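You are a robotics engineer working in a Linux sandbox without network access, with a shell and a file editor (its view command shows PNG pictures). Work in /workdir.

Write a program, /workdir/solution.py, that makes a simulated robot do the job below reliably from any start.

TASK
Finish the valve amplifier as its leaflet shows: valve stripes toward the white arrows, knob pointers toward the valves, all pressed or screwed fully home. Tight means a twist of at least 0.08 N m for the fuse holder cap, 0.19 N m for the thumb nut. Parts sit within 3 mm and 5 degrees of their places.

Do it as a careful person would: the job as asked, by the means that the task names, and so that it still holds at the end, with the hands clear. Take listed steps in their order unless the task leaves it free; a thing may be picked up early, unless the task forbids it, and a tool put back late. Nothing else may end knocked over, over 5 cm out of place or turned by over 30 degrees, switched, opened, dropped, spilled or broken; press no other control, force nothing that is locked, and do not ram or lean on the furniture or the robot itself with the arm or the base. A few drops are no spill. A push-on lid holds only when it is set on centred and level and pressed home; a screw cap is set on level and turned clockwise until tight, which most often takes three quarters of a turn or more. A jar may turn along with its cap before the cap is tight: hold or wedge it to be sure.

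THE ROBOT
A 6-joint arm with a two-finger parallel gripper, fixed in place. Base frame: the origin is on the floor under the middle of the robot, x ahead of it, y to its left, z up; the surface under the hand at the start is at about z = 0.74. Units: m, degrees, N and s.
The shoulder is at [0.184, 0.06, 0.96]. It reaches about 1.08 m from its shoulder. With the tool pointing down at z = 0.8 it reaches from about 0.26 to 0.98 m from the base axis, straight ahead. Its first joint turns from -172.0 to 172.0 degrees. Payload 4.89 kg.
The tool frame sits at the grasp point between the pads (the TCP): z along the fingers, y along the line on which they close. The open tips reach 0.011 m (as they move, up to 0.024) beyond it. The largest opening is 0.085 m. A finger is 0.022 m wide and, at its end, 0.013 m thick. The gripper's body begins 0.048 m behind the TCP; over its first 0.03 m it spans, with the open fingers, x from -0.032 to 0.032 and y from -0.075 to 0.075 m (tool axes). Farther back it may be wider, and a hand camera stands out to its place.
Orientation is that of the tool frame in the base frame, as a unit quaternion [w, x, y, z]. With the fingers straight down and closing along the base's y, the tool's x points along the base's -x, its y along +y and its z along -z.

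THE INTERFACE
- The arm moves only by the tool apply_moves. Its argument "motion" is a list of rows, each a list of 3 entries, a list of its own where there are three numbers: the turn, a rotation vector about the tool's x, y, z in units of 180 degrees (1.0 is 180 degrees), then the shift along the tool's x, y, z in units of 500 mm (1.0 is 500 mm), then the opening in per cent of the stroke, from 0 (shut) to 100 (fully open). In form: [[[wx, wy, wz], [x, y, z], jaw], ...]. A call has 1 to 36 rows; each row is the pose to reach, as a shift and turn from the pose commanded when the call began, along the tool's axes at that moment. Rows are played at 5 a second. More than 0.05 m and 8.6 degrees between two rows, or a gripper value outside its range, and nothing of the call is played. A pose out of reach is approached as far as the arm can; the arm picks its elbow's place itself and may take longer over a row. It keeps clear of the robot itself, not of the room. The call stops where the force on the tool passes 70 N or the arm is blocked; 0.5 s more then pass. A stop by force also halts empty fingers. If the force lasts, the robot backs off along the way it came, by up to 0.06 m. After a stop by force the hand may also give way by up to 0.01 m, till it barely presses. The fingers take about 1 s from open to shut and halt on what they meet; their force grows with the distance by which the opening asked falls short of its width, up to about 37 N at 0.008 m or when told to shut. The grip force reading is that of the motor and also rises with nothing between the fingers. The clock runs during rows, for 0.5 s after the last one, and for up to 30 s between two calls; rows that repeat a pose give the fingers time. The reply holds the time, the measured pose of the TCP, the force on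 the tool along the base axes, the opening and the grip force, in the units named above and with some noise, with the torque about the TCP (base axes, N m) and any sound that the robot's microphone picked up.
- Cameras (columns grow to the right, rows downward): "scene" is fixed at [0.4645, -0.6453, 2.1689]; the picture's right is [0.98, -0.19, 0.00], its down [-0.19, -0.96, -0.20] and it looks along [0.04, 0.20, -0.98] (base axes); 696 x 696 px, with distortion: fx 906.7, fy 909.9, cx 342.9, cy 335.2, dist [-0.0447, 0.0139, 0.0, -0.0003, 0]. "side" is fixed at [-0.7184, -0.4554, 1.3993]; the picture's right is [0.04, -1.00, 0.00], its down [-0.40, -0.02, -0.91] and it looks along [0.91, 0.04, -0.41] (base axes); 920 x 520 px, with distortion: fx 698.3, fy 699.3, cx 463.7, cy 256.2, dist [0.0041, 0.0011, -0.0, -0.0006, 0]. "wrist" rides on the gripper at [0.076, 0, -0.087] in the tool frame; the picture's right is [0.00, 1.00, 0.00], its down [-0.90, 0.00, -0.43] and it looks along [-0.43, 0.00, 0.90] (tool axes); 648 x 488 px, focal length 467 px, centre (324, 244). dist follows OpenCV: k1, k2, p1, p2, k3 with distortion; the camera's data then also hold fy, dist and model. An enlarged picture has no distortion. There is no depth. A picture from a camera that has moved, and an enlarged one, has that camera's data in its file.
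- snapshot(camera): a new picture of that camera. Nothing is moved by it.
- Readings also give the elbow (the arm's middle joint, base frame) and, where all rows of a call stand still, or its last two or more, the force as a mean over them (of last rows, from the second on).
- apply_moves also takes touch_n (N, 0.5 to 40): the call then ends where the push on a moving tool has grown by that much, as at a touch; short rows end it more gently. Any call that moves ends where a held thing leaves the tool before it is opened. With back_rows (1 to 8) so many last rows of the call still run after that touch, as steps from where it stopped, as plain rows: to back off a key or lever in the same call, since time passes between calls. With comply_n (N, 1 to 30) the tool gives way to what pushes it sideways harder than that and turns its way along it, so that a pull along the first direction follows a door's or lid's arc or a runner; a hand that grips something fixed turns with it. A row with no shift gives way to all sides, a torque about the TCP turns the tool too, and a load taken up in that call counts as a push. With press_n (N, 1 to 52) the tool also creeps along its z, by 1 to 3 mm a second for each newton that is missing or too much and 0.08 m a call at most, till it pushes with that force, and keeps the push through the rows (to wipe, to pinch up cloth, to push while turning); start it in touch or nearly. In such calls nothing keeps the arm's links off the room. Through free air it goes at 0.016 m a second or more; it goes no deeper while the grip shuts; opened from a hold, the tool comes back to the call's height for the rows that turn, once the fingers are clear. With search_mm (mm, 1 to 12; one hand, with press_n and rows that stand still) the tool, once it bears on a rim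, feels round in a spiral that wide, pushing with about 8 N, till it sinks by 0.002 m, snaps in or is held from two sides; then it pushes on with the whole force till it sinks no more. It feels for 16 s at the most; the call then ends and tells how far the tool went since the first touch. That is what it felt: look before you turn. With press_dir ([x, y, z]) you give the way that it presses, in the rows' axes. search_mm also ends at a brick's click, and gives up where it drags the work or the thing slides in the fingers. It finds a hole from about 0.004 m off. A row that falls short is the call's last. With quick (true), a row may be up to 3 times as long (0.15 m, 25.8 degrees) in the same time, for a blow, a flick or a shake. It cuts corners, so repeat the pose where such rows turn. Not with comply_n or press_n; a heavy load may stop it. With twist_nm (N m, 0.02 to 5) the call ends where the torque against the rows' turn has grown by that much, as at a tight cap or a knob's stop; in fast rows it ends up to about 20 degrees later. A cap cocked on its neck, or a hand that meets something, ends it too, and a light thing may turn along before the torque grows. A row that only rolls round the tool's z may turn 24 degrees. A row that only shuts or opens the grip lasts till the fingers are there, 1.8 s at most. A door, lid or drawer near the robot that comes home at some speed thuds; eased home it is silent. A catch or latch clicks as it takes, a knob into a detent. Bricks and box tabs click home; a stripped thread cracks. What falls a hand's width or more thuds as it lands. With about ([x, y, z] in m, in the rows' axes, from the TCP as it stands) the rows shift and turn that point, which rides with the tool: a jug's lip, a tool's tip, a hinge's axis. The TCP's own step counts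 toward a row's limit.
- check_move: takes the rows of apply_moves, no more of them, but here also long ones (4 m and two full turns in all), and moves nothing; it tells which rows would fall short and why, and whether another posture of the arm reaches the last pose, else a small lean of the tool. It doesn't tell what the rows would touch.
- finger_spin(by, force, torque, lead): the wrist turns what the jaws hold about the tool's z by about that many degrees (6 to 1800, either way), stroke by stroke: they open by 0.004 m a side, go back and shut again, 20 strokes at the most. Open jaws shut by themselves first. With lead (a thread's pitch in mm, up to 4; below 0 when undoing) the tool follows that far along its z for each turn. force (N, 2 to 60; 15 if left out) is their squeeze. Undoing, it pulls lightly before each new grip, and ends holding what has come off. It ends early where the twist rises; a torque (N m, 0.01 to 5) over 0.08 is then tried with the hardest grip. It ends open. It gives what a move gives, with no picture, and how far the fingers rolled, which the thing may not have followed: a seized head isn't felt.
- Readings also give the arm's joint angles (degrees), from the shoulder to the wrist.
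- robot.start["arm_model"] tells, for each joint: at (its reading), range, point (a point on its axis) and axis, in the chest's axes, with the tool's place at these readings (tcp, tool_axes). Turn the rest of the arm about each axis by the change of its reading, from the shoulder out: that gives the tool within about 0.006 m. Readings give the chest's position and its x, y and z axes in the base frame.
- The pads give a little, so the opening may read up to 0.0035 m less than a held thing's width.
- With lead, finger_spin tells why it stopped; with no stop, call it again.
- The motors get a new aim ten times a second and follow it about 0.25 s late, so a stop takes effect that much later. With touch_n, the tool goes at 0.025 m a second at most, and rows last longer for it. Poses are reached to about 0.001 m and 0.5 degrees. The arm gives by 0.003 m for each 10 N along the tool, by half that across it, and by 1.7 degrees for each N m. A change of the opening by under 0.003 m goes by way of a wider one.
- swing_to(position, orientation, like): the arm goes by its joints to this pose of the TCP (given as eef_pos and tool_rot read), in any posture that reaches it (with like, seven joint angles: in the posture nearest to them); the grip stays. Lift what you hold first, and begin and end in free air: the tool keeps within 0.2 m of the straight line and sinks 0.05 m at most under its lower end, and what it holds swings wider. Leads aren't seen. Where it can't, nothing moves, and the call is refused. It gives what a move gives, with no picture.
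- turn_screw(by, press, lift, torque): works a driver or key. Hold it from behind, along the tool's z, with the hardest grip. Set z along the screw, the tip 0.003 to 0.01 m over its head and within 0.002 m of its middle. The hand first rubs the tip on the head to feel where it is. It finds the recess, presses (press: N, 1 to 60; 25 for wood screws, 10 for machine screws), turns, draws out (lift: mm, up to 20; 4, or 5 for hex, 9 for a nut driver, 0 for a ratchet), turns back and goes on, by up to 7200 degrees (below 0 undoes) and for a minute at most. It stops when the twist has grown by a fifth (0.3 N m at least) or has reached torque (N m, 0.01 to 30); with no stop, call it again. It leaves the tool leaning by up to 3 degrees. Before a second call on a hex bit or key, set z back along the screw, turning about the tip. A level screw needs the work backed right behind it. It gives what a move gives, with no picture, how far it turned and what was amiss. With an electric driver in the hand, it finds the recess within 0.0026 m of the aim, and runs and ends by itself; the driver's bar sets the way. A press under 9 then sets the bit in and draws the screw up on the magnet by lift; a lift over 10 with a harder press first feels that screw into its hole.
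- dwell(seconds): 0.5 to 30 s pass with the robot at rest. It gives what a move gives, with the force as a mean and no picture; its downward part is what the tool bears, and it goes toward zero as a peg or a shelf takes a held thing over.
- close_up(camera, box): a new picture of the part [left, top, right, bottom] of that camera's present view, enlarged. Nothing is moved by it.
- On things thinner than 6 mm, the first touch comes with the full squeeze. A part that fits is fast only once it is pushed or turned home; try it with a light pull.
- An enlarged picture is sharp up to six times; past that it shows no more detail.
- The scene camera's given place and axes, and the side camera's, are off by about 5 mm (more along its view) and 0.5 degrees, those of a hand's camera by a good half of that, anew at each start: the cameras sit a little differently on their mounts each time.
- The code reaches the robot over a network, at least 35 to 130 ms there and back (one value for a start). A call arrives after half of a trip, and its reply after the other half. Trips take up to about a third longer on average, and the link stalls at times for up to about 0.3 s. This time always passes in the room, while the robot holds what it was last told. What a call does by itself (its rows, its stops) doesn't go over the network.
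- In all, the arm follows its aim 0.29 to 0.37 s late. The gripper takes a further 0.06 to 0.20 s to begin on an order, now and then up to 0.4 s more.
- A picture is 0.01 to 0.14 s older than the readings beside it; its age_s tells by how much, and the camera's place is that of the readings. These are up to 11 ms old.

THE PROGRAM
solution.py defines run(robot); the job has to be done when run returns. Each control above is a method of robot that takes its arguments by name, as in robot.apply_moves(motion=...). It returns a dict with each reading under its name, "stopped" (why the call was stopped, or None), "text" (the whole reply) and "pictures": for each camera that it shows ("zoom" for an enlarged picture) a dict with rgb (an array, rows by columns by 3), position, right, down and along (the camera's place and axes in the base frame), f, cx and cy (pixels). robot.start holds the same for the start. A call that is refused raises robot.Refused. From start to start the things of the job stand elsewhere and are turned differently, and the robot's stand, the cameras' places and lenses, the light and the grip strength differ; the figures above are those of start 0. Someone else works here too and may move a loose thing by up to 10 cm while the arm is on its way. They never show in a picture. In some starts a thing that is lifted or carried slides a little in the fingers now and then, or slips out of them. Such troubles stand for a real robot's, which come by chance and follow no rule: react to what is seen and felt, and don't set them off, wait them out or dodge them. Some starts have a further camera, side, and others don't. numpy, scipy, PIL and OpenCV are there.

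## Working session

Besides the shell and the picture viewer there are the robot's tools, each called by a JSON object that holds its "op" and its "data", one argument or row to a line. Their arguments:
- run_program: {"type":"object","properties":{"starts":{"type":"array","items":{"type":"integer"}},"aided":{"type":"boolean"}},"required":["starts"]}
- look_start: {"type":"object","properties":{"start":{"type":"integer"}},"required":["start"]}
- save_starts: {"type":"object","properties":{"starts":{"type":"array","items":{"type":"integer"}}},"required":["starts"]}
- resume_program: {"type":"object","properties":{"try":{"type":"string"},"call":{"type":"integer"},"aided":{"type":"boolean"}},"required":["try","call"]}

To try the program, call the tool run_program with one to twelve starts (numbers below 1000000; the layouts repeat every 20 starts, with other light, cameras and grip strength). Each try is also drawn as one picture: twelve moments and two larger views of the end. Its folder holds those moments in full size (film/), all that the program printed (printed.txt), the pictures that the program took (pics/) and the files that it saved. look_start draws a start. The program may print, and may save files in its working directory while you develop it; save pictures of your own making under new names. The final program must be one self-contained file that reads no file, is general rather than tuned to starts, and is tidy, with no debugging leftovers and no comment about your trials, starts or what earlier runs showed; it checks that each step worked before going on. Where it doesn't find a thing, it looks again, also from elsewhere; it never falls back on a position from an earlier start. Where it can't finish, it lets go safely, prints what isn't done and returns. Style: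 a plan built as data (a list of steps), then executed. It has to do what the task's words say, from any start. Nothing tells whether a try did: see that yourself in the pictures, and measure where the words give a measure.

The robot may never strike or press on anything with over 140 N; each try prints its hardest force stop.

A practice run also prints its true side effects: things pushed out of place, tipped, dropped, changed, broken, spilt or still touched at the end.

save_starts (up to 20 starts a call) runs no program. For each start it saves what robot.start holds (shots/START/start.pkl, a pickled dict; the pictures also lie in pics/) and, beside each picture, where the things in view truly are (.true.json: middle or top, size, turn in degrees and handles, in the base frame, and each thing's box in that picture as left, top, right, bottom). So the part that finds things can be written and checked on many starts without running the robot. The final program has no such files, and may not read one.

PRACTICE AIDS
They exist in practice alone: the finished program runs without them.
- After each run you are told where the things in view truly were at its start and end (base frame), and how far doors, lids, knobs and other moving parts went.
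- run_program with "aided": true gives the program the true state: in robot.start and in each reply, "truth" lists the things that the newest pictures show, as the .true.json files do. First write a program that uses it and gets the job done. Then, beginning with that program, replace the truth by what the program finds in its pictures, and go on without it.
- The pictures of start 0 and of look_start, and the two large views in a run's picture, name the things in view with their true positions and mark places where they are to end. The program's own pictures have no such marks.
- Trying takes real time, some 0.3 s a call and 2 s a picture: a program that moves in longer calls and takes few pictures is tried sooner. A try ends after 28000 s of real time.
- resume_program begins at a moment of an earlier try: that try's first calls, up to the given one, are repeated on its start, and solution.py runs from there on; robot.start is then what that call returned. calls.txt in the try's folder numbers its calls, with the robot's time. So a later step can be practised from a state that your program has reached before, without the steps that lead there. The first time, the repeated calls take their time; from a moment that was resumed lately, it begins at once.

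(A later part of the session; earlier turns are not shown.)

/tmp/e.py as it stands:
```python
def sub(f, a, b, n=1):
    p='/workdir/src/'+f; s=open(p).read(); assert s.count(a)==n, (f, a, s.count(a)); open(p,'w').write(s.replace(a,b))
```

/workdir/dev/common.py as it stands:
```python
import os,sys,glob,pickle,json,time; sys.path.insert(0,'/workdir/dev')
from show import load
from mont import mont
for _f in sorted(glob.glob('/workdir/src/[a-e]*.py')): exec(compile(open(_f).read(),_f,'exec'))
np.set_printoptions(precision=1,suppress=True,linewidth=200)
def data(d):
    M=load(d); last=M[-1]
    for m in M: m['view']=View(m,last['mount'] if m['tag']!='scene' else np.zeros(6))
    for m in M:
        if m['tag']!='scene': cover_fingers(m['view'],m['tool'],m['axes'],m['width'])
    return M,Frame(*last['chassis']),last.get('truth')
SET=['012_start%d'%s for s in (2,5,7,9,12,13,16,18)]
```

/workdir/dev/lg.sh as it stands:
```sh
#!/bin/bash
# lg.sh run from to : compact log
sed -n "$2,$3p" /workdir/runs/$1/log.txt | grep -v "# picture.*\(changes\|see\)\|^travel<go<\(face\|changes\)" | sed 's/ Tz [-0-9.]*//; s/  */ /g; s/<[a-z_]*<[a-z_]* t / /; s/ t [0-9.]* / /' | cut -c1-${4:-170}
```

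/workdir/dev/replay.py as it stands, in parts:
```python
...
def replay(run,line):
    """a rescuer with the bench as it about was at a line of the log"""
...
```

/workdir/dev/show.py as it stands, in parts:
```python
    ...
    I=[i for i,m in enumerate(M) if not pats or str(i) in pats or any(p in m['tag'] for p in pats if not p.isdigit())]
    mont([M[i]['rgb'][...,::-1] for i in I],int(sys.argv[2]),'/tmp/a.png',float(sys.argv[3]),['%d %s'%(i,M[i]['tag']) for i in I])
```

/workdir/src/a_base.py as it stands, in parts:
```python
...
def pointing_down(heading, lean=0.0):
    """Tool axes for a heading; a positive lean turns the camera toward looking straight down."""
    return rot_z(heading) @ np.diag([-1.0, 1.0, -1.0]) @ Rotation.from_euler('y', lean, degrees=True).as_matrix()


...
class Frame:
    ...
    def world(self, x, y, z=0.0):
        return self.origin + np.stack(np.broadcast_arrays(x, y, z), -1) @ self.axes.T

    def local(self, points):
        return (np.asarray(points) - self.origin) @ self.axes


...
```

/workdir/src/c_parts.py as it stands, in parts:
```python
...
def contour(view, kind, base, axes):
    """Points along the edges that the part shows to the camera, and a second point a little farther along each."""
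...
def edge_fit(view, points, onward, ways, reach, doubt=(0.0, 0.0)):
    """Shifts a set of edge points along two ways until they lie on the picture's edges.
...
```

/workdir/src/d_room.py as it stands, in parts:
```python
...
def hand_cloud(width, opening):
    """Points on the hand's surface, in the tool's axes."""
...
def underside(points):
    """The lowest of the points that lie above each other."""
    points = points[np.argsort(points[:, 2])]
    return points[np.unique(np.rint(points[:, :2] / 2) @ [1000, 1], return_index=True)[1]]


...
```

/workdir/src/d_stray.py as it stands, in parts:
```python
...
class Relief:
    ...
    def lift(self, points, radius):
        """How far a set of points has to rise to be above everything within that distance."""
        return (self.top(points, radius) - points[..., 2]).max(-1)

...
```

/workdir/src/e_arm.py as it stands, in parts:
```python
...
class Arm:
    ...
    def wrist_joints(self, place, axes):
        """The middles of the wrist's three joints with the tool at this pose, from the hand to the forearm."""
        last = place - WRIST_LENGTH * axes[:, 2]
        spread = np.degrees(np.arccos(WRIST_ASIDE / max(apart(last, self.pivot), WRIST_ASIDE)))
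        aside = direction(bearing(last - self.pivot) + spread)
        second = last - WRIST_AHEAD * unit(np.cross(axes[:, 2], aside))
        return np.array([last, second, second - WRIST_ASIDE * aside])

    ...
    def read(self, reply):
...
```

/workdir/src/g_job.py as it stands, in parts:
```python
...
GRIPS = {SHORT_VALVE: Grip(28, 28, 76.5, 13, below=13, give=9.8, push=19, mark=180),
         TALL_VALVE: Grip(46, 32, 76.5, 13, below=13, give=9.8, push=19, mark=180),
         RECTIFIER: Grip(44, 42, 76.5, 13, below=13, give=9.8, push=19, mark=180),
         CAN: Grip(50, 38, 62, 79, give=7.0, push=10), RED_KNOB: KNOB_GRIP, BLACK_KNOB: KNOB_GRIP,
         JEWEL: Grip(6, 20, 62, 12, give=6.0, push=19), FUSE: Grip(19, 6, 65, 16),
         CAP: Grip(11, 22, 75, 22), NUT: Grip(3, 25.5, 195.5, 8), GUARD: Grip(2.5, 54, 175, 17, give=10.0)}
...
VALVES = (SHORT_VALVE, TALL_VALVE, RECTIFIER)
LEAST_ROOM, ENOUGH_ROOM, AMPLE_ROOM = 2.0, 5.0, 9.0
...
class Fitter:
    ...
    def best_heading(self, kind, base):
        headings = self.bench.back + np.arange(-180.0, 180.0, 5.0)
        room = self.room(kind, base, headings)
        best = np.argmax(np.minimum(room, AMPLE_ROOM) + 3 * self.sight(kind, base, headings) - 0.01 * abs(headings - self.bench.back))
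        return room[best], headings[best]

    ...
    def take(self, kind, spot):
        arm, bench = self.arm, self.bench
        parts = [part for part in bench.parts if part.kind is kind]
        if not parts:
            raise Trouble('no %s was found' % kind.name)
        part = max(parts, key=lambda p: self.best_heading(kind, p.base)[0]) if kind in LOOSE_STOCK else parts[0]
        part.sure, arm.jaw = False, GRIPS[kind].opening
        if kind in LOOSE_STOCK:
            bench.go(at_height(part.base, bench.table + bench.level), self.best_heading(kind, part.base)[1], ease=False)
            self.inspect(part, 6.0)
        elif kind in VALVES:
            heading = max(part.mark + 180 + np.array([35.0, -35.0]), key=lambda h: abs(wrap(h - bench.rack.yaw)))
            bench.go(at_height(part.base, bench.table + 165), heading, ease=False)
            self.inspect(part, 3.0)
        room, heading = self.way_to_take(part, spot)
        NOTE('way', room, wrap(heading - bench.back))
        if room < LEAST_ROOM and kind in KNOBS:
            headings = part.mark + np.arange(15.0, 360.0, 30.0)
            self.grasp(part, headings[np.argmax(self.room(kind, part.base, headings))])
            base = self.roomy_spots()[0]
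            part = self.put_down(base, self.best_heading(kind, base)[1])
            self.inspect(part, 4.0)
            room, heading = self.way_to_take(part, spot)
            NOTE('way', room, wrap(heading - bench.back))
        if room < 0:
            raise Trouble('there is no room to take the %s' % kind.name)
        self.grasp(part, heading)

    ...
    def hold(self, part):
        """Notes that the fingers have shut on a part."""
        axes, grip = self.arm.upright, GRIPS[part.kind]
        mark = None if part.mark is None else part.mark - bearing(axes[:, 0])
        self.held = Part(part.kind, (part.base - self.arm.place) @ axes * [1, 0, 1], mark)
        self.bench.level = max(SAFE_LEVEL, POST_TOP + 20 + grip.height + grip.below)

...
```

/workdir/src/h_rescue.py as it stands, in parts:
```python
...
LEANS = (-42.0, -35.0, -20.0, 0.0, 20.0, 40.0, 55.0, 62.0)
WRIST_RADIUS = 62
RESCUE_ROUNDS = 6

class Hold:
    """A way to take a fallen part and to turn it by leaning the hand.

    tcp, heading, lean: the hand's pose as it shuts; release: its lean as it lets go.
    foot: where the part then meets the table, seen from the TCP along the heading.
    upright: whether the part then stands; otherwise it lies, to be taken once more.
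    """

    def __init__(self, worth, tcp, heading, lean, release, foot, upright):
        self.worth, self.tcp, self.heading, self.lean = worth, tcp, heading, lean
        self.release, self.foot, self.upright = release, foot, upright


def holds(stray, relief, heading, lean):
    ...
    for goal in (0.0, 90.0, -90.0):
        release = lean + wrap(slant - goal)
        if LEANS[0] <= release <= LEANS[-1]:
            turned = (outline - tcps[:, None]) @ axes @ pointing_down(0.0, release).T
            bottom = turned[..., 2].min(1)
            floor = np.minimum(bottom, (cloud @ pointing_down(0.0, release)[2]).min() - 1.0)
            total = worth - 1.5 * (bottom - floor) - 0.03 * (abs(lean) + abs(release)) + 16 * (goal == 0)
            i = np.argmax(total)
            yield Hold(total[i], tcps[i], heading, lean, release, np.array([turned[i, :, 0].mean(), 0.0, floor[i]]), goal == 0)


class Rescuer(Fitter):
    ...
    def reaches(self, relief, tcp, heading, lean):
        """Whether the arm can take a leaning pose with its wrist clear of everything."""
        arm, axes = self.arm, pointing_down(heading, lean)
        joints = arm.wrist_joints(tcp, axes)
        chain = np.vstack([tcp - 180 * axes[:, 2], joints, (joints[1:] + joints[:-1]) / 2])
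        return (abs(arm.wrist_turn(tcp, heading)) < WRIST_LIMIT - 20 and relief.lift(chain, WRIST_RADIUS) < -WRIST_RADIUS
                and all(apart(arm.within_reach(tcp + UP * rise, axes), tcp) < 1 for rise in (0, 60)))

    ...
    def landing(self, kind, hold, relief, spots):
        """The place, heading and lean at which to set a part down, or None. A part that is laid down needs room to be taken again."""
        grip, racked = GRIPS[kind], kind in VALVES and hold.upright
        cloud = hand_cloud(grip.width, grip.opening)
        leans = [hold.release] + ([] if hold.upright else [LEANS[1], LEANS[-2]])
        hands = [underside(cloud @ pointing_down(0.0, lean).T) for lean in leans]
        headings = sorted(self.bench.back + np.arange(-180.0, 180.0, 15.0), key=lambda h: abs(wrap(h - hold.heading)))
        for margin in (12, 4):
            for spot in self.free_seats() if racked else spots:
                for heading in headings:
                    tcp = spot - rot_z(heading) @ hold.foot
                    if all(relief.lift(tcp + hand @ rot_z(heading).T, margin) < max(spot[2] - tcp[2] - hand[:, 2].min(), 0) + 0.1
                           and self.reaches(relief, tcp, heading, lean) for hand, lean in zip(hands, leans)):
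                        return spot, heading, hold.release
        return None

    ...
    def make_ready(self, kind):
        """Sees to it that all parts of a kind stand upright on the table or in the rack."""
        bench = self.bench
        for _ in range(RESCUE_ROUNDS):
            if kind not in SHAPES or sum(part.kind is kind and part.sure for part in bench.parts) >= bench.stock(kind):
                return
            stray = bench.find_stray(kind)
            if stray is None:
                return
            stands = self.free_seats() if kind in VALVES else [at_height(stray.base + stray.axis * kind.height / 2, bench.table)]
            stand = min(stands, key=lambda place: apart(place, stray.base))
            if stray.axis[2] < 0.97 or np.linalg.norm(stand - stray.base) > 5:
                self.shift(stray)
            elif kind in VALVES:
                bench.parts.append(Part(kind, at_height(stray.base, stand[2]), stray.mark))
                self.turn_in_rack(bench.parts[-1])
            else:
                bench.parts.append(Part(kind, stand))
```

```bash
cd /workdir; dev/lg.sh 028_start130 262 276 260; echo; dev/lg.sh 028_start130 663 670 260; echo;  dev/lg.sh 028_start130 771 782 260; echo; dev/lg.sh 028_start130 853 862 260; echo; dev/lg.sh 028_start130 944 956 260; echo 128; dev/lg.sh 028_start128 1225 1238 260; echo 120; dev/lg.sh 028_start120 1044 1052 260;  dev/lg.sh 028_start120 1104 1116 260
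```

```text
 * inspect shield can 0.40 [-0. 0.1 0. ] | truth [0.2 0.2] top -0.1 yaw -157.0 tilt 0
 * way 51.08 0.00
travel 364.7 [390.8 146. 118.7] h 0.1 F [ 0.6 -0.3 -0.4] w 49.8 0.0 
 # picture 51 look_at<inspect<grasp<take
 * inspect shield can 0.47 [-0.1 -0.1 0. ] | truth [0.3 0.3] top -0.1 yaw -157.0 tilt 0
settle 365.9 [391. 144.6 118.4] h -0.0 F [-1.1 0.2 1.2] w 49.8 0.1 
feel 369.3 [391.4 144.8 72.3] h -0.0 F [-0.4 -0.4 0.2] w 49.8 0.0 
set_jaw 371.8 [391.4 144.8 72.4] h -0.0 F [-1. 0.5 0.4] w 38.2 38.7 
 # picture 52 look_at<measure_hold<grasp<take
 * hold shield can 0.52 [ 0. 0. -72.4] [ 0.2 0. -0. ] | truth [-0.7 0.5] top -0.1 yaw -157.0 tilt 0
move 373.5 [392. 143.9 93.7] h -0.0 F [0.5 0.6 0.9] w 38.2 38.5 
travel 375.9 [352.7 134.8 295.1] h 6.9 F [0.7 1.6 0.6] w 0.1 29.7 ['stopped in row 8: the held thing left the tool; the commanded pose is now the measured one']
 * !! the part slipped out of the fingers
 * == shield can 1
set_jaw 377.3 [358.2 135.4 295.2] h 5.9 F [-0.2 -0.3 0.4] w 7.9 0.0 

 * shift {'worth': np.float64(17.695902795273756), 'tcp': array([ 252.2, -591. , 770. ]), 'heading': np.float64(-47.85551411020309), 'lean': 0.0, 'release': np.float64(-0.28667612598545134), 'foot': array([ 0.1, 0. , -29.9]), 'upright': False} [347. 49. 0.] 0.
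travel 1211.1 [343.8 49.5 89.2] h -0.1 F [-0.2 0. 0.4] w 50.4 0.1 
feel 1215.0 [344.5 48.8 29.8] h -0.1 F [1.2 0.2 0. ] w 50.4 0.0 
settle 1216.0 [344. 49.6 29.8] h -0.1 F [-0.6 0.4 -0.7] w 50.4 0.1 
settle 1217.0 [343.2 48.8 29.6] h -0.1 F [ 0. -0.3 0.4] w 50.4 0.1 
set_jaw 1219.0 [343.2 48.8 29.6] h -0.1 F [-0.1 0.3 0.3] w 0.2 31.9 
 * !! the fingers missed the shield can
 * == shield can 3

 * shift {'worth': np.float64(31.077766009633777), 'tcp': array([ 177.6, -551.5, 767.3]), 'heading': np.float64(132.93225455086537), 'lean': -42.0, 'release': np.float64(47.884523972699355), 'foot': array([ -8.1, 0. , -50.3]), 'upright': True} [347. 48.5 0. ] 
travel 1401.2 [372.7 -29.6 87.6] h -179.2 F [-0.2 -0.4 0.3] w 50.4 0.0 
settle 1402.2 [372.7 -29.6 87.6] h -179.2 F [ 0.3 -0.3 -0.8] w 50.4 0.0 
settle 1403.2 [372.7 -29.6 87.6] h -179.2 F [ 0.5 -0.5 0.4] w 50.4 0.1 
settle 1404.2 [371.7 -30. 86.5] h -179.2 F [-0.5 0.2 -0.4] w 50.4 0.0 
feel 1408.2 [371.7 -30.2 27. ] h -179.2 F [-0.4 0.7 -0.5] w 50.4 0.0 
set_jaw 1410.0 [371.7 -30.1 27.1] h -179.2 F [-0.4 -0.7 0.2] w 39.7 38.6 
move 1412.4 [371.4 -30.6 67.1] h -179.2 F [ 0.3 0.4 -0.7] w 39.7 39.1 
travel 1414.5 [368.3 -24.4 288.4] h -178.3 F [-0.3 0.5 1.5] w 0.0 30.9 ['heard: thud', 'stopped in row 8: the held thing left the tool; the commanded pose is now the measured one']
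 * !! the part slipped out of the fingers
Traceback (most recent call last):
 File "solution.py", line 2185, in run

 * shift {'worth': np.float64(31.063030659257535), 'tcp': array([ 232. , -561.3, 767.4]), 'heading': np.float64(340.38314755311274), 'lean': -42.0, 'release': np.float64(48.334441544180095), 'foot': array([ -8.1, 0. , -50.2]), 'upright': True} [347. 48.5 0. ] 
travel 1543.8 [338.5 11.9 85.7] h 28.1 F [-0.3 0.3 0. ] w 50.3 0.0 
settle 1544.8 [338.4 13.1 86.6] h 28.2 F [ 0.4 -0.4 -0.6] w 50.3 0.1 
settle 1545.8 [338.9 14. 86.8] h 28.2 F [ 0.1 -0.2 -0.4] w 50.3 0.0 
feel 1549.8 [338.9 14.2 27.3] h 28.1 F [ 0.4 -0.5 -0.1] w 50.3 0.1 
settle 1550.8 [338.8 14.2 27.4] h 28.1 F [-1.1 0.7 1.7] w 50.3 0.1 
set_jaw 1553.1 [338.9 14.1 27.5] h 28.2 F [ 0.6 0.4 -0.5] w 39.7 39.1 
move 1556.1 [338.8 13. 66.8] h 28.0 F [-0.8 -0.5 -1.1] w 0.0 29.8 ['stopped in row 8: the held thing left the tool; the commanded pose is now the measured one']
 * !! the part slipped out of the fingers
 * == shield can 1

 * shift {'worth': np.float64(31.066047460680025), 'tcp': array([ 251.5, -567.4, 767.4]), 'heading': np.float64(339.0215330535508), 'lean': -42.0, 'release': np.float64(48.21323935018984), 'foot': array([ -8.1, 0. , -50.3]), 'upright': True} [347. 49. 0.] 30.0
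travel 1698.4 [329. 31.2 87.4] h 26.8 F [ 0.5 -0.5 -0.2] w 50.0 0.0 
settle 1699.4 [328.4 32. 87.2] h 26.8 F [-0.6 0.1 -0.5] w 50.0 0.0 
settle 1700.4 [328.4 30.9 87.5] h 26.8 F [ 0. 0.1 -0.2] w 50.0 0.0 
feel 1704.4 [328.7 31.2 27.4] h 26.8 F [-0.1 -0.7 -0.5] w 50.0 0.1 
set_jaw 1706.0 [328.7 31. 27.4] h 26.8 F [0.1 0.2 0.1] w 39.5 38.7 
move 1708.4 [328.7 30.9 67.4] h 26.8 F [0.8 0.4 0. ] w 39.5 38.3 
travel 1715.2 [343. 55.7 90.2] h 30.1 F [-0.7 0.3 0.1] w 39.4 36.7 
feel 1720.5 [343.1 56. 50.4] h 30.2 F [-0.3 0.2 0.4] w 39.4 36.9 ["stopped in row 23: the force on the tool changed by as much as was asked; the commanded pose now lies on the row's line, as far al"]
set_jaw 1721.9 [343.1 55.9 50.4] h 30.1 F [ 0.3 -0.8 -0.1] w 49.8 0.0 
move 1725.7 [342.8 55.8 119.3] h 30.0 F [-0.8 0.5 -0.9] w 49.8 0.1 
travel 1729.3 [341.7 56.1 275. ] h 29.8 F [ 0.5 -0.8 -0.2] w 49.8 0.0 
set_jaw 1730.8 [341.7 56.1 275. ] h 29.8 F [ 0.2 -0.2 -0.5] w 85.3 0.1 
128
 * shift {'worth': np.float64(4.782222577462862), 'tcp': array([ 499.3, -551.1, 762.4]), 'heading': np.float64(380.9950240930531), 'lean': 62.0, 'release': np.float64(-27.91785012157763), 'foot': array([ 16. , 0. , -27.5]), 'upright': False} [380.7 57.6 0. ] 4
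travel 1763.9 [109.7 199.2 87.2] h 72.1 F [ 0. -0.1 0.4] w 37.5 0.1 
travel 1765.4 [109.6 200. 82.6] h 71.9 F [0.1 0.3 0.2] w 37.5 0.0 
settle 1766.3 [111.2 199.9 82.6] h 71.9 F [-0.1 -0.4 -1.8] w 37.5 0.0 
settle 1767.2 [110.4 199.2 82.7] h 71.9 F [-0.2 -0.4 -0.1] w 37.5 0.0 
feel 1771.1 [109.5 199.4 22.5] h 72.0 F [-0.1 -0.2 0.6] w 37.5 0.0 
settle 1772.1 [110.3 198.7 22.6] h 71.9 F [-0.1 0.7 -0.2] w 37.5 0.0 
settle 1773.0 [110.8 199.3 22.4] h 71.9 F [0.5 0.6 0.2] w 37.5 0.1 
set_jaw 1774.7 [110.8 199.3 22.4] h 71.9 F [-0.9 0.4 0.3] w 24.9 36.5 
move 1777.0 [110.8 198.6 62.9] h 71.9 F [ 0.8 0.1 -0.3] w 24.9 37.2 
travel 1781.6 [393. 43.7 204.9] h 45.4 F [-1.1 0.3 0.8] w 0.0 27.3 ['heard: thud', 'stopped in row 21: the held thing left the tool; the commanded pose is now the measured one']
 * !! the part slipped out of the fingers
 * == thumb nut 2
set_jaw 1782.7 [392.8 43.9 205.4] h 45.3 F [-0.3 0.3 0.6] w 7.9 0.1 
120
 * shift {'worth': np.float64(4.7889771734718165), 'tcp': array([ 309.2, -692.9, 762.8]), 'heading': np.float64(140.18808354964702), 'lean': 62.0, 'release': np.float64(-27.90242384562626), 'foot': array([ 16.1, 0. , -27.5]), 'upright': False} [368.4 1.2 0. ] 
travel 1472.4 [340. 123.1 83.3] h -163.1 F [-0.8 0.7 0. ] w 37.2 0.0 
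settle 1473.3 [339.5 123.9 83.1] h -163.1 F [ 0.6 -0.4 -0.6] w 37.2 0.0 
feel 1478.0 [339.1 124.9 42.3] h -163.1 F [ 0.4 0.4 -0.4] w 37.2 0.0 ['the forearm leant on something, up to 79 N', 'hardest press of base, trunk or arm so far: 78 N', 'stops so far: 1', 'stopped in row 16: the arm was blocked (forearm on something outside); t
feel 1480.9 [339.5 125.2 40.8] h -162.9 F [ 0.2 -0.1 0.1] w 37.2 0.0 ['the forearm leant on something, up to 76 N', 'hardest press of base, trunk or arm so far: 78 N', 'stops so far: 2', 'stopped in row 6: the arm was blocked (forearm on something outside); th
feel 1483.7 [339.4 125.1 41.3] h -162.9 F [ 0.8 0.4 -1. ] w 37.2 0.1 ['the forearm leant on something, up to 80 N', 'hardest press of base, trunk or arm so far: 79 N', 'stops so far: 3', 'stopped in row 6: the arm was blocked (forearm on something outside); th
 * !! the fingers met something beside the thumb nut
 * == thumb nut 2
set_jaw 1484.8 [339.5 125.4 41.3] h -162.9 F [ 0. -0.6 0.1] w 45.2 0.1 ['hardest press of base, trunk or arm so far: 79 N', 'stops so far: 3']
 * shift {'worth': np.float64(25.886573993871682), 'tcp': array([ 201.4, -599. , 767.8]), 'heading': np.float64(347.11388118373407), 'lean': -35.0, 'release': np.float64(55.72394872860417), 'foot': array([-15.8, 0. , -23.7]), 'upright': True} [368.4 1.2 0. ] 3
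travel 1625.3 [377.1 -13.4 86.3] h 43.8 F [0.6 0.3 0.1] w 37.9 0.1 ['hardest press of base, trunk or arm so far: 79 N', 'stops so far: 3']
settle 1626.2 [378.1 -13.1 87.4] h 43.8 F [-0.8 0.4 -0.4] w 37.9 0.1 ['hardest press of base, trunk or arm so far: 79 N', 'stops so far: 3']
feel 1630.1 [378.5 -12.9 27.4] h 43.8 F [ 0.2 -0.7 -0.5] w 37.9 0.0 ['hardest press of base, trunk or arm so far: 79 N', 'stops so far: 3']
settle 1631.0 [378.5 -13. 27.4] h 43.8 F [ 0.1 -0.6 -0.9] w 37.9 0.0 ['hardest press of base, trunk or arm so far: 79 N', 'stops so far: 3']
settle 1631.9 [378.8 -14.1 27.4] h 43.8 F [ 0.1 -0.4 0.6] w 37.9 0.1 ['hardest press of base, trunk or arm so far: 79 N', 'stops so far: 3']
settle 1632.8 [378.7 -13.2 27.6] h 43.8 F [-0.1 -0.6 0.5] w 37.9 0.1 ['hardest press of base, trunk or arm so far: 79 N', 'stops so far: 3']
set_jaw 1634.4 [378.7 -13.2 27.5] h 43.8 F [ 0.4 -0.3 0.2] w 26.1 22.1 ['hardest press of base, trunk or arm so far: 79 N', 'stops so far: 3']
move 1636.7 [377.6 -13.9 69. ] h 43.8 F [ 0. 0.4 -0.3] w 26.1 22.2 ['hardest press of base, trunk or arm so far: 79 N', 'stops so far: 3']
travel 1639.6 [369.3 -2.9 266.9] h 38.2 F [ 1.2 -0.9 -1.4] w 0.0 16.3 ['heard: thud, thud, thud', 'hardest press of base, trunk or arm so far: 79 N', 'stops so far: 3', 'stopped in row 12: the held thing left the tool; the commanded pose is now the measured on
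 * !! the part slipped out of the fingers
 * == thumb nut 3
set_jaw 1641.3 [370.4 -3.9 266.8] h 38.1 F [ 0.5 0. -0.3] w 8.1 0.1 ['hardest press of base, trunk or arm so far: 79 N', 'stops so far: 3']
```

```bash
cd /workdir; grep -h '\* hold .*tilt' runs/0*/log.txt | awk '{print $NF}' | sort -n | uniq -c; grep '\* hold .*tilt' runs/0*/log.txt | awk '$NF>=3' | cut -c1-200; echo; grep -l "does not sit straight" runs/0*/printed.txt runs/0*/log.txt; dev/lg.sh 028_start121 215 252 220
```

```text
   1811 0
    136 1
      6 2
      4 3
      2 4
      1 7
      1 10
      1 16
runs/013_start3/log.txt:  * hold black knob 0.57 [ -0.    0.3 -32.1] [ 1.7  0.  -3.8] | truth [-1.5  0.1] top 2.7 yaw -95.0 tilt 3
runs/014_start3/log.txt:  * hold fuse 0.54 [ -1.1  -0.3 -45.8] [-2.9 -0.  -3.1] | truth [2.6 1.8] top 3.1 yaw -52.0 tilt 4
runs/015_start2/log.txt:  * hold fuse holder cap 0.43 [ -2.3  -0.2 -43.2] [1.  0.3 0. ] | truth [-1.8  0.7] top 1.9 yaw 105.0 tilt 7
runs/015_start6/log.txt:  * hold fuse holder cap 0.73 [ -0.5  -0.5 -42.5] [-0.2  0.6  0. ] | truth [-0.1  0.1] top 2.0 yaw 148.0 tilt 10
runs/022_start10/log.txt:  * hold rectifier valve 0.39 [  0.2  -0.1 -65.7] [ 0.6  1.6 -0. ] | truth [-0.6  0.1] top 2.6 yaw -141.0 tilt 3
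runs/022_start11/log.txt:  * hold short valve 0.57 [ -0.7  -0.  -52.6] [-0.1 -0.1 -1.2] | truth [0.4 1.4] top 3.2 yaw -137.0 tilt 3
runs/028_start121/log.txt:  * hold rectifier valve 0.32 [ -0.2   0.4 -66.5] [0.9 1.7 2.1] | truth [ 1.4 -1.5] top -2.0 yaw -126.0 tilt 16
runs/028_start123/log.txt:  * hold short valve 0.55 [  0.4  -0.3 -52.3] [2.3 0.1 4.3] | truth [2.1 0.9] top -2.9 yaw -95.0 tilt 3
runs/028_start123/log.txt:  * hold rectifier valve 0.40 [ -0.1   0.4 -66.9] [1.9 1.7 3.6] | truth [-1.1 -0.4] top 1.8 yaw -101.0 tilt 4

runs/016_start0/printed.txt
runs/016_start10/printed.txt
runs/016_start4/printed.txt
runs/026_start103/printed.txt
runs/026_start106/printed.txt
runs/028_start121/printed.txt
runs/016_start0/log.txt
runs/016_start10/log.txt
runs/016_start4/log.txt
runs/028_start121/log.txt
travel 288.7 [-235.2 130.9 166.4] h 60.3 F [ 0. -0.6 -0.2] w 54.3 0.1 
 # picture 41 look_at<inspect<take<push_on
 * inspect rectifier valve 0.53 [0.4 0.2 0. ] | truth [ 0.3 -0.6] top 0.0 yaw -103.0 tilt 0
 * mark 0.39 166.81 167.09
 * way 4.68 79.95
travel 292.8 [-236.5 132. 153.8] h 80.0 F [ 0.5 -0.7 0. ] w 54.3 0.0 
 # picture 42 look_at<inspect<grasp<take
 * inspect rectifier valve 0.56 [-0.3 -0.2 0. ] | truth [ 0.6 -0.4] top 0.0 yaw -103.0 tilt 0
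 * mark 0.38 165.99 166.81
settle 293.9 [-235.6 132.9 152.9] h 80.0 F [-0.7 -0.1 0.3] w 54.3 0.0 
settle 294.8 [-234.8 133.1 153. ] h 80.0 F [-0.7 0.7 0.3] w 54.3 0.0 
settle 295.7 [-235.8 133.7 152.9] h 80.0 F [-0.5 0. -0.4] w 54.3 0.1 
feel 300.0 [-235.6 133.2 86.3] h 80.0 F [0.2 0.5 0.3] w 54.3 0.0 
set_jaw 301.6 [-235.7 133.3 86.5] h 80.0 F [ 0.1 -0.2 0.8] w 40.3 21.9 
 # picture 43 look_at<measure_hold<grasp<take
 * hold rectifier valve 0.56 [ -0.5 -0. -66.5] [0.3 0.4 0. ] | truth [-0.2 -1.1] top 0.0 yaw -103.0 tilt 0
 * mark 0.37 124.34 124.16
move 303.6 [-235.7 133.6 118.9] h 80.0 F [ 0.4 -0.1 -0.4] w 40.3 21.4 
travel 307.8 [105. 0.6 300. ] h 55.6 F [ 1.3 0.1 -0.2] w 40.6 21.6 
 # picture 44 check_chassis<set_on<set_on<push_on
 * panel 0.71 [-0.1 -0.1 0. ]
travel 311.0 [103.7 1.5 179.4] h 55.6 F [ 1.2 0.4 -0.8] w 40.6 21.3 
 # picture 45 look_at<measure_hold<follow_slide<set_on
 * hold rectifier valve 0.32 [ -0.2 0.4 -66.5] [0.9 1.7 2.1] | truth [ 1.4 -1.5] top -2.0 yaw -126.0 tilt 16
 * !! the rectifier valve does not sit straight in the fingers
 * == rectifier valve 1
move 314.7 [104.3 0.8 209.6] h 55.6 F [-0.2 -0.9 -0.1] w 40.6 21.3 
travel 320.2 [-235.3 132.2 125.6] h 80.0 F [-0.8 -0.3 -1.1] w 40.6 21.7 
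settle 321.1 [-234.3 133.2 125.9] h 80.0 F [ 0.5 0.3 -0.2] w 40.6 21.6 
settle 322.1 [-236. 133.8 125.8] h 80.0 F [ 0.1 -0.6 0.1] w 40.6 21.3 
feel 328.0 [-235.2 133.8 101.9] h 80.0 F [-0.1 -0.9 0.1] w 40.6 21.9 ["stopped in row 27: the force on the tool changed by as much as was asked; the commanded pose now lies on the row's line, as far al"]
feel 329.4 [-235.2 133.4 101.8] h 80.0 F [0. 0.8 0.2] w 40.6 22.6 ["stopped in row 4: the force on the tool changed by as much as was asked; the commanded pose now lies on the row's line, as far alo"]
 * lowered rectifier valve 15.30 
search 339.1 [-237.5 129.5 92.1] h 81.0 F [ 0.3 -0.5 0.9] w 40.6 21.8 ['the tool went since the first touch: [-0.0016, 0.0042, -0.0097]', 'stopped in row 2: it sank and bears again, or is held from two sides; the command
 * searched [-2.2 4.4 5.6] 
set_jaw 340.6 [-237.6 129.5 92.1] h 81.0 F [-0.3 -0.3 0.7] w 54.4 0.1 
move 344.3 [-237.9 129.8 157.2] h 81.0 F [-0.4 -0.6 -0.2] w 54.4 0.0 
travel 346.4 [-236.7 128.9 273.7] h 81.0 F [-0.2 0.3 -0.6] w 54.4 0.0 
```

```bash
cd /workdir; grep -n "forearm\|leant" -l runs/0*/log.txt; head -c 1500 runs/028_start120/calls.txt; grep -n "147[0-9]\.\|148[0-9]\." runs/028_start120/calls.txt | cut -c1-400; ls runs/028_start120 runs/028_start120/film
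```

```text
runs/028_start120/log.txt
1 13.4 s apply_moves
2 13.5 s snapshot
3 19.6 s apply_moves
4 19.6 s snapshot
5 21.9 s apply_moves
6 21.9 s snapshot
7 25.5 s apply_moves
8 25.5 s snapshot
9 27.9 s apply_moves
10 27.9 s snapshot
11 30.7 s apply_moves
12 30.7 s snapshot
13 33.4 s apply_moves
14 33.5 s snapshot
15 37.2 s apply_moves
16 37.3 s snapshot
17 39.8 s apply_moves
18 39.9 s snapshot
19 47.5 s apply_moves
20 47.6 s snapshot
21 51.5 s apply_moves
22 51.6 s snapshot
23 55.3 s apply_moves
24 55.4 s snapshot
25 57.7 s apply_moves
26 58.0 s snapshot
27 61.3 s apply_moves
28 61.4 s snapshot
29 64.9 s apply_moves
30 65.0 s snapshot
31 75.6 s apply_moves
32 75.7 s snapshot
33 79.0 s apply_moves
34 79.1 s snapshot
35 90.5 s apply_moves
36 90.5 s close_up
37 96.3 s apply_moves
38 96.4 s close_up
39 97.3 s apply_moves
40 100.6 s apply_moves
41 102.1 s apply_moves
42 102.2 s close_up
43 104.2 s apply_moves
44 107.7 s apply_moves
45 107.7 s snapshot
46 110.9 s apply_moves
47 111.0 s close_up
48 114.6 s apply_moves
49 117.4 s apply_moves
50 119.1 s apply_moves
51 124.0 s apply_moves
52 124.8 s apply_moves
53 126.1 s apply_moves
54 129.4 s apply_moves
55 132.7 s apply_moves
56 132.8 s close_up
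57 135.8 s apply_moves
58 135.9 s close_up
59 141.3 s apply_moves
60 141.3 s close_up
61 142.3 s apply_moves
62 143.2 s apply_moves
63 146.4 s apply_moves
64 147.3 s apply_moves
65 148.2 s apply_moves
66 149.7 s apply_moves
67 149.8 s close_up
68 151.7 s apply_moves
69 155.0 s apply_moves
70 155.1 s snapshot
71 158.2 s apply_mo763:763 1472.4 s apply_moves
764:764 1473.3 s apply_moves
765:765 1478.0 s apply_moves
766:766 1480.9 s apply_moves
767:767 1483.7 s apply_moves
768:768 1484.8 s apply_moves
769:769 1488.9 s apply_moves
runs/028_start120:
calls.txt
film
film.png
log.txt
meta00.pks
meta01.pks
meta02.pks
meta03.pks
meta04.pks
meta05.pks
meta06.pks
pics
printed.txt
solution.py

runs/028_start120/film:
00_0s.png
01_61s.png
02_133s.png
03_188s.png
04_302s.png
05_477s.png
06_754s.png
07_984s.png
08_1212s.png
09_1416s.png
10_1755s.png
11_2101s.png
```

```bash
cd /workdir; grep -h "sit straight" runs/026_start103/printed.txt runs/026_start106/printed.txt; cat dev/fallen.py | head -30; cat > /tmp/q.py <<'E'
import sys; sys.path.insert(0,'/workdir/dev')
from replay import *
f,M,ch,L=replay('028_start120',1044)
tcp=ch.world(339.1,124.9,42.3); ax=pointing_down(140.19,62)
J=f.arm.wrist_joints(tcp,ax); print('chassis',ch.origin,ch.yaw,'pivot',f.arm.pivot); print(J); print(ch.local(J)); print(ch.local(f.arm.pivot))
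tcp=ch.world(339.1,124.9,22.3); J=f.arm.wrist_joints(tcp,ax); print(ch.local(J))
E
python3 /tmp/q.py; sed -n 1047,1049p runs/028_start120/log.txt
```

```text
valve guard: the guard does not sit straight in the fingers
valve guard: the guard does not sit straight in the fingers
valve guard: the guard does not sit straight in the fingers
from common import *
for _f in sorted(glob.glob('/workdir/src/[f-h]*.py')): exec(compile(open(_f).read(),_f,'exec'))
def NOTE(*a,**k): pass
RUNS=sorted(os.path.basename(d) for d in glob.glob('/workdir/runs/025_*'))
KINDS={k.name:k for k in (RED_KNOB,BLACK_KNOB,JEWEL,CAP,NUT,CAN,SHORT_VALVE,TALL_VALVE,RECTIFIER,GUARD,FUSE)}
def scene(run):
    M,ch,_=data(run); S=pickle.load(open('/workdir/runs/%s/state.pkl'%run,'rb'))
    return M,ch,S
def bench_of(ch,st):
    b=Bench(None); b.chassis=ch
    for k in ('rack','guard','leaflet'): setattr(b,k,None if st[k] is None else Frame(*st[k]))
    b.parts=[Part(KINDS[n],p) for n,p in st['parts']]; b.fitted=[Part(KINDS[n],p) for n,p in st['fitted']]
    return b
chassis [ 524.7 -402.3  740.3] -146.6415553132614 pivot [ 60.   0. 960.]
[[ 146.1 -556.3  896.2]
 [ 152.  -488.4  823. ]
 [  18.5 -476.8  823. ]]
[[ 401.   -79.6  155.9]
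 [ 358.7 -133.1   82.7]
 [ 463.8 -216.2   82.7]]
[ 167.  -591.6  219.7]
[[ 401.   -79.6  135.9]
 [ 358.7 -133.1   62.7]
 [ 463.8 -216.2   62.7]]
feel<close_on<shift t 1478.0 [339.1 124.9  42.3] h -163.1 F [ 0.4  0.4 -0.4] Tz 0.01 w 37.2 0.0 ['the forearm leant on something, up to 79 N', 'hardest press of base, trunk or arm so far: 78 N', 'stops so far: 1', 'stopped in row 16: the arm was blocked (forearm on something outside); the commanded pose is now the measured one']
feel<close_on<shift t 1480.9 [339.5 125.2  40.8] h -162.9 F [ 0.2 -0.1  0.1] Tz 0.0 w 37.2 0.0 ['the forearm leant on something, up to 76 N', 'hardest press of base, trunk or arm so far: 78 N', 'stops so far: 2', 'stopped in row 6: the arm was blocked (forearm on something outside); the commanded pose is now the measured one']
feel<close_on<shift t 1483.7 [339.4 125.1  41.3] h -162.9 F [ 0.8  0.4 -1. ] Tz -0.02 w 37.2 0.1 ['the forearm leant on something, up to 80 N', 'hardest press of base, trunk or arm so far: 79 N', 'stops so far: 3', 'stopped in row 6: the arm was blocked (forearm on something outside); the commanded pose is now the measured one']
```

View /workdir/runs/028_start120/film/09_1416s.png

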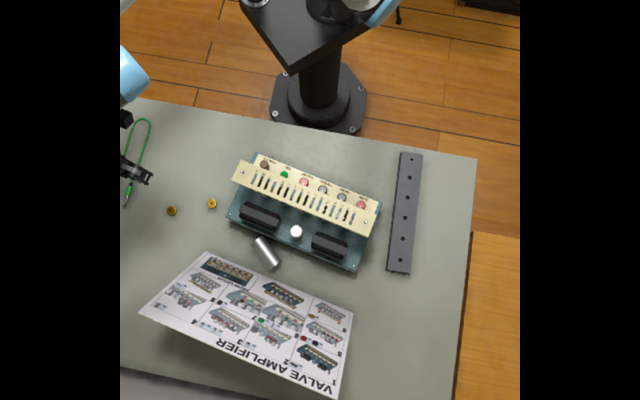

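```bash
cd /workdir; cat > /tmp/p.py <<'E'
exec(open('/tmp/e.py').read())
sub('h_rescue.py','WRIST_RADIUS = 62\n','WRIST_RADIUS, WRIST_DEPTH = 62, 95.0\n')
sub('h_rescue.py','relief.lift(chain, WRIST_RADIUS) < -WRIST_RADIUS','relief.lift(chain, WRIST_RADIUS) < -WRIST_DEPTH')
sub('h_rescue.py','''    upright: whether the part then stands; otherwise it lies, to be taken once more.
    """

    def __init__(self, worth, tcp, heading, lean, release, foot, upright):
        self.worth, self.tcp, self.heading, self.lean = worth, tcp, heading, lean
        self.release, self.foot, self.upright = release, foot, upright
''','''    slant: the part's slant then. At 0 it stands; at 90 or -90 it lies, to be taken once more.
    """

    def __init__(self, worth, tcp, heading, lean, release, foot, slant):
        self.worth, self.tcp, self.heading, self.lean = worth, tcp, heading, lean
        self.release, self.foot, self.slant = release, foot, slant
''')
sub('h_rescue.py',"floor[i]]), goal == 0)","floor[i]]), goal)")
sub('h_rescue.py','''        grip, racked = GRIPS[kind], kind in VALVES and hold.upright
        cloud = hand_cloud(grip.width, grip.opening)
        leans = [hold.release] + ([] if hold.upright else [LEANS[1], LEANS[-2]])
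        hands = [underside(cloud @ pointing_down(0.0, lean).T) for lean in leans]
''','''        grip, racked = GRIPS[kind], kind in VALVES and not hold.slant
        cloud = hand_cloud(grip.width, grip.opening)
        poses = [(0.0, hold.release)] + [(90.0 - hold.slant + turn, LEANS[0]) for turn in (-12, 12) if hold.slant]
        hands = [underside(cloud @ pointing_down(*pose).T) for pose in poses]
''')
sub('h_rescue.py','''                           and self.reaches(relief, tcp, heading, lean) for hand, lean in zip(hands, leans)):''',
'''                           and self.reaches(relief, tcp, heading + turn, lean) for hand, (turn, lean) in zip(hands, poses)):''')
sub('h_rescue.py','''            if stray.axis[2] < 0.97 or np.linalg.norm(stand - stray.base) > 5:
''','''            cramped = kind not in VALVES and self.best_heading(kind, stand)[0] < LEAST_ROOM
            if cramped or stray.axis[2] < 0.97 or np.linalg.norm(stand - stray.base) > 5:
''')
sub('g_job.py','parts = [part for part in bench.parts if part.kind is kind]','parts = [part for part in bench.parts if part.kind is kind and part.sure]')
E
python3 /tmp/p.py; cat dev/common.py; cat dev/t_mock.py
cat > /tmp/q.py <<'E'
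import sys; sys.path.insert(0,'/workdir/dev')
from replay import *
M,ch,_=data('028_start121')
for i in (43,45):
    m=M[i]; view=m['view']; up=m['axes']*[-1,1,-1]; held=np.array([-0.2,0.4,-66.5])
    for tilt in range(-30,31,3):
        T=Rotation.from_euler('y',tilt,degrees=True).as_matrix(); axes=up@T
        base=m['tool']+axes@held
        s,sh=edge_fit(view,*contour(view,RECTIFIER,base,axes),axes.T[[0,2]],(5.,12.),(0.01,0.005))
        print(i,tilt,round(s,2),sh@axes)
cv2.imwrite('/tmp/a.png',np.hstack([M[43]['rgb'],M[45]['rgb']])[...,::-1])
E
python3 /tmp/q.py
```

```text
import os,sys,glob,pickle,json,time; sys.path.insert(0,'/workdir/dev')
from show import load
from mont import mont
for _f in sorted(glob.glob('/workdir/src/[a-e]*.py')): exec(compile(open(_f).read(),_f,'exec'))
np.set_printoptions(precision=1,suppress=True,linewidth=200)
def data(d):
    M=load(d); last=M[-1]
    for m in M: m['view']=View(m,last['mount'] if m['tag']!='scene' else np.zeros(6))
    for m in M:
        if m['tag']!='scene': cover_fingers(m['view'],m['tool'],m['axes'],m['width'])
    return M,Frame(*last['chassis']),last.get('truth')
SET=['012_start%d'%s for s in (2,5,7,9,12,13,16,18)]
import faulthandler; faulthandler.dump_traceback_later(100, exit=True)
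from t_shift import *
exec(open('/workdir/src/i_plan.py').read())
def NOTE(*a,**k): print('   *',*a)
def FORCE(k): return False
class Mock:
    class Refused(Exception): pass
    def __init__(self,start,M):
        self.start=start; self.r=dict(start); self.M=M; self.n=0; self.hold=None; self.pool=M
    def apply_moves(self,motion,**kw):
        assert 1<=len(motion)<=36
        w,x,y,z=self.r['tool_rot']; R0=Rotation.from_quat([x,y,z,w]); p0=np.array(self.r['eef_pos'])
        pr,pp,dh=Rotation.identity(),np.zeros(3),0
        for t,s,j in motion:
            r=Rotation.from_rotvec(np.array(t)*np.pi); s=np.array(s)*0.5
            assert np.degrees((pr.inv()*r).magnitude())<=8.6 and np.linalg.norm(s-pp)<=0.05,(np.degrees((pr.inv()*r).magnitude()),np.linalg.norm(s-pp))
            dh+=wrap(bearing((R0*r).as_matrix()[:,1])-bearing((R0*pr).as_matrix()[:,1])); pr,pp=r,s
        R=R0*pr; p=p0+R0.apply(pp); x,y,z,w=R.as_quat()
        h0,h1=(bearing(q.as_matrix()[:,1]) for q in (R0,R)); piv=f.arm.pivot/1000
        ja=list(self.r['joint angles']); ja[-1]+=wrap(bearing(p-piv)-bearing(p0-piv))-dh; print('      move',np.round(ch.local(1000*p)),round(ja[-1]),len(motion)) if os.environ.get('V') else 0
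        self.r=dict(self.r,eef_pos=list(p),tool_rot=[w,x,y,z],gripper_width=max(j*0.00085,(self.hold or 0)/1000),text='',stopped=None); self.r['joint angles']=ja; self.n+=1
        return self.r
    def pic(self,zoom):
        p=1000*np.array(self.r['eef_pos'])
        m=min((m for m in self.pool if (m['f']>500)==zoom),key=lambda m:np.linalg.norm(m['tool']-p)); return m
    def snapshot(self,camera): return {'pictures':{'wrist':self.pic(False)}}
    def close_up(self,camera,box): return {'pictures':{'zoom':self.pic(True)}}
run_,kind=sys.argv[1],KINDS[sys.argv[2]]
f,M,ch,S=rescuer(run_); f.arm.robot=mock=Mock(f.arm.robot.start,M); f.arm.mount=M[-1]['mount']; b=f.bench
first=bench_of(ch,S['first']); b.surveyed=first.bodies(); n=S['first']['refs']
for m in M[:n]:
    b.references.append((m['tool'],bearing(m['axes'][:,1])-90,float(np.degrees(np.arcsin(m['axes'][2,0]))),m['view']))
b.grey=table_grey(M[10]['view']); mock.pool=M[S['last']['n']:]; mock.hold=GRIPS[kind].width
for t,n in S['things']: print(t['name'],ch.local(1000*np.array(t['centre'])),t['tilt'])
t0=time.time(); print(ch.local(b.changes(kind))[:6],time.time()-t0)
RESCUE_ROUNDS=1
f.make_ready(kind); print('done',mock.n,[(p.kind.name,p.sure) for p in b.parts if p.kind is kind],time.time()-t0)
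43 -30 0.14 [ 0.3 -0.   0. ]
43 -27 0.21 [-5.2 -0.  -0. ]
43 -24 0.2 [-0.3 -0.   0. ]
43 -21 0.27 [-4.9  0.  -0.4]
43 -18 0.27 [-3.   0.  -0.1]
43 -15 0.29 [-1.   0.  -0.6]
43 -12 0.25 [ 1.  -0.  -0.7]
43 -9 0.25 [-1.   0.  -0.8]
43 -6 0.38 [-4.   0.   0.9]
43 -3 0.48 [-2.1 -0.   0.4]
43 0 0.56 [-0.  0. -0.]
43 3 0.46 [ 2.1 -0.  -0.5]
43 6 0.39 [ 3.5 -0.  -0.1]
43 9 0.36 [ 5.3  0.  -0.2]
43 12 0.29 [ 5.8 -0.   6.3]
43 15 0.22 [-0.1  0.  -0. ]
43 18 0.23 [ 0.  -0.   4.4]
43 21 0.25 [ 0.  -0.   7.6]
43 24 0.26 [ 0.9 -0.   8. ]
43 27 0.26 [ 0.  -0.   9.4]
43 30 0.27 [ 0.1 -0.  10. ]
45 -30 0.32 [ 5.3 -0.   0.5]
45 -27 0.25 [-3.2  0.  -0. ]
45 -24 0.25 [-0.2 -0.  -1. ]
45 -21 0.24 [ 0.3 -0.   0.9]
45 -18 0.25 [ 1.1 -0.   0.2]
45 -15 0.23 [ 0.1 -0.  -0. ]
45 -12 0.25 [-0.2 -0.  -3. ]
45 -9 0.26 [-1.8  0.   0.6]
45 -6 0.26 [-0.2 -0.   0.9]
45 -3 0.26 [-1.2 -0.   0. ]
45 0 0.3 [-0.2 -0.   2.7]
45 3 0.3 [0.6 0.  4.3]
45 6 0.32 [ 3.3 -0.   2.6]
45 9 0.28 [-0.4 -0.  -7.7]
45 12 0.25 [-0.7 -0.  -0.7]
45 15 0.25 [ 0.  -0.   2.6]
45 18 0.24 [-0. -0. -0.]
45 21 0.22 [0.8 0.  0.8]
45 24 0.25 [ 0.   0.  -7.1]
45 27 0.23 [ 0.5 -0.  -5.5]
45 30 0.21 [-0.   0.  -2.5]
```

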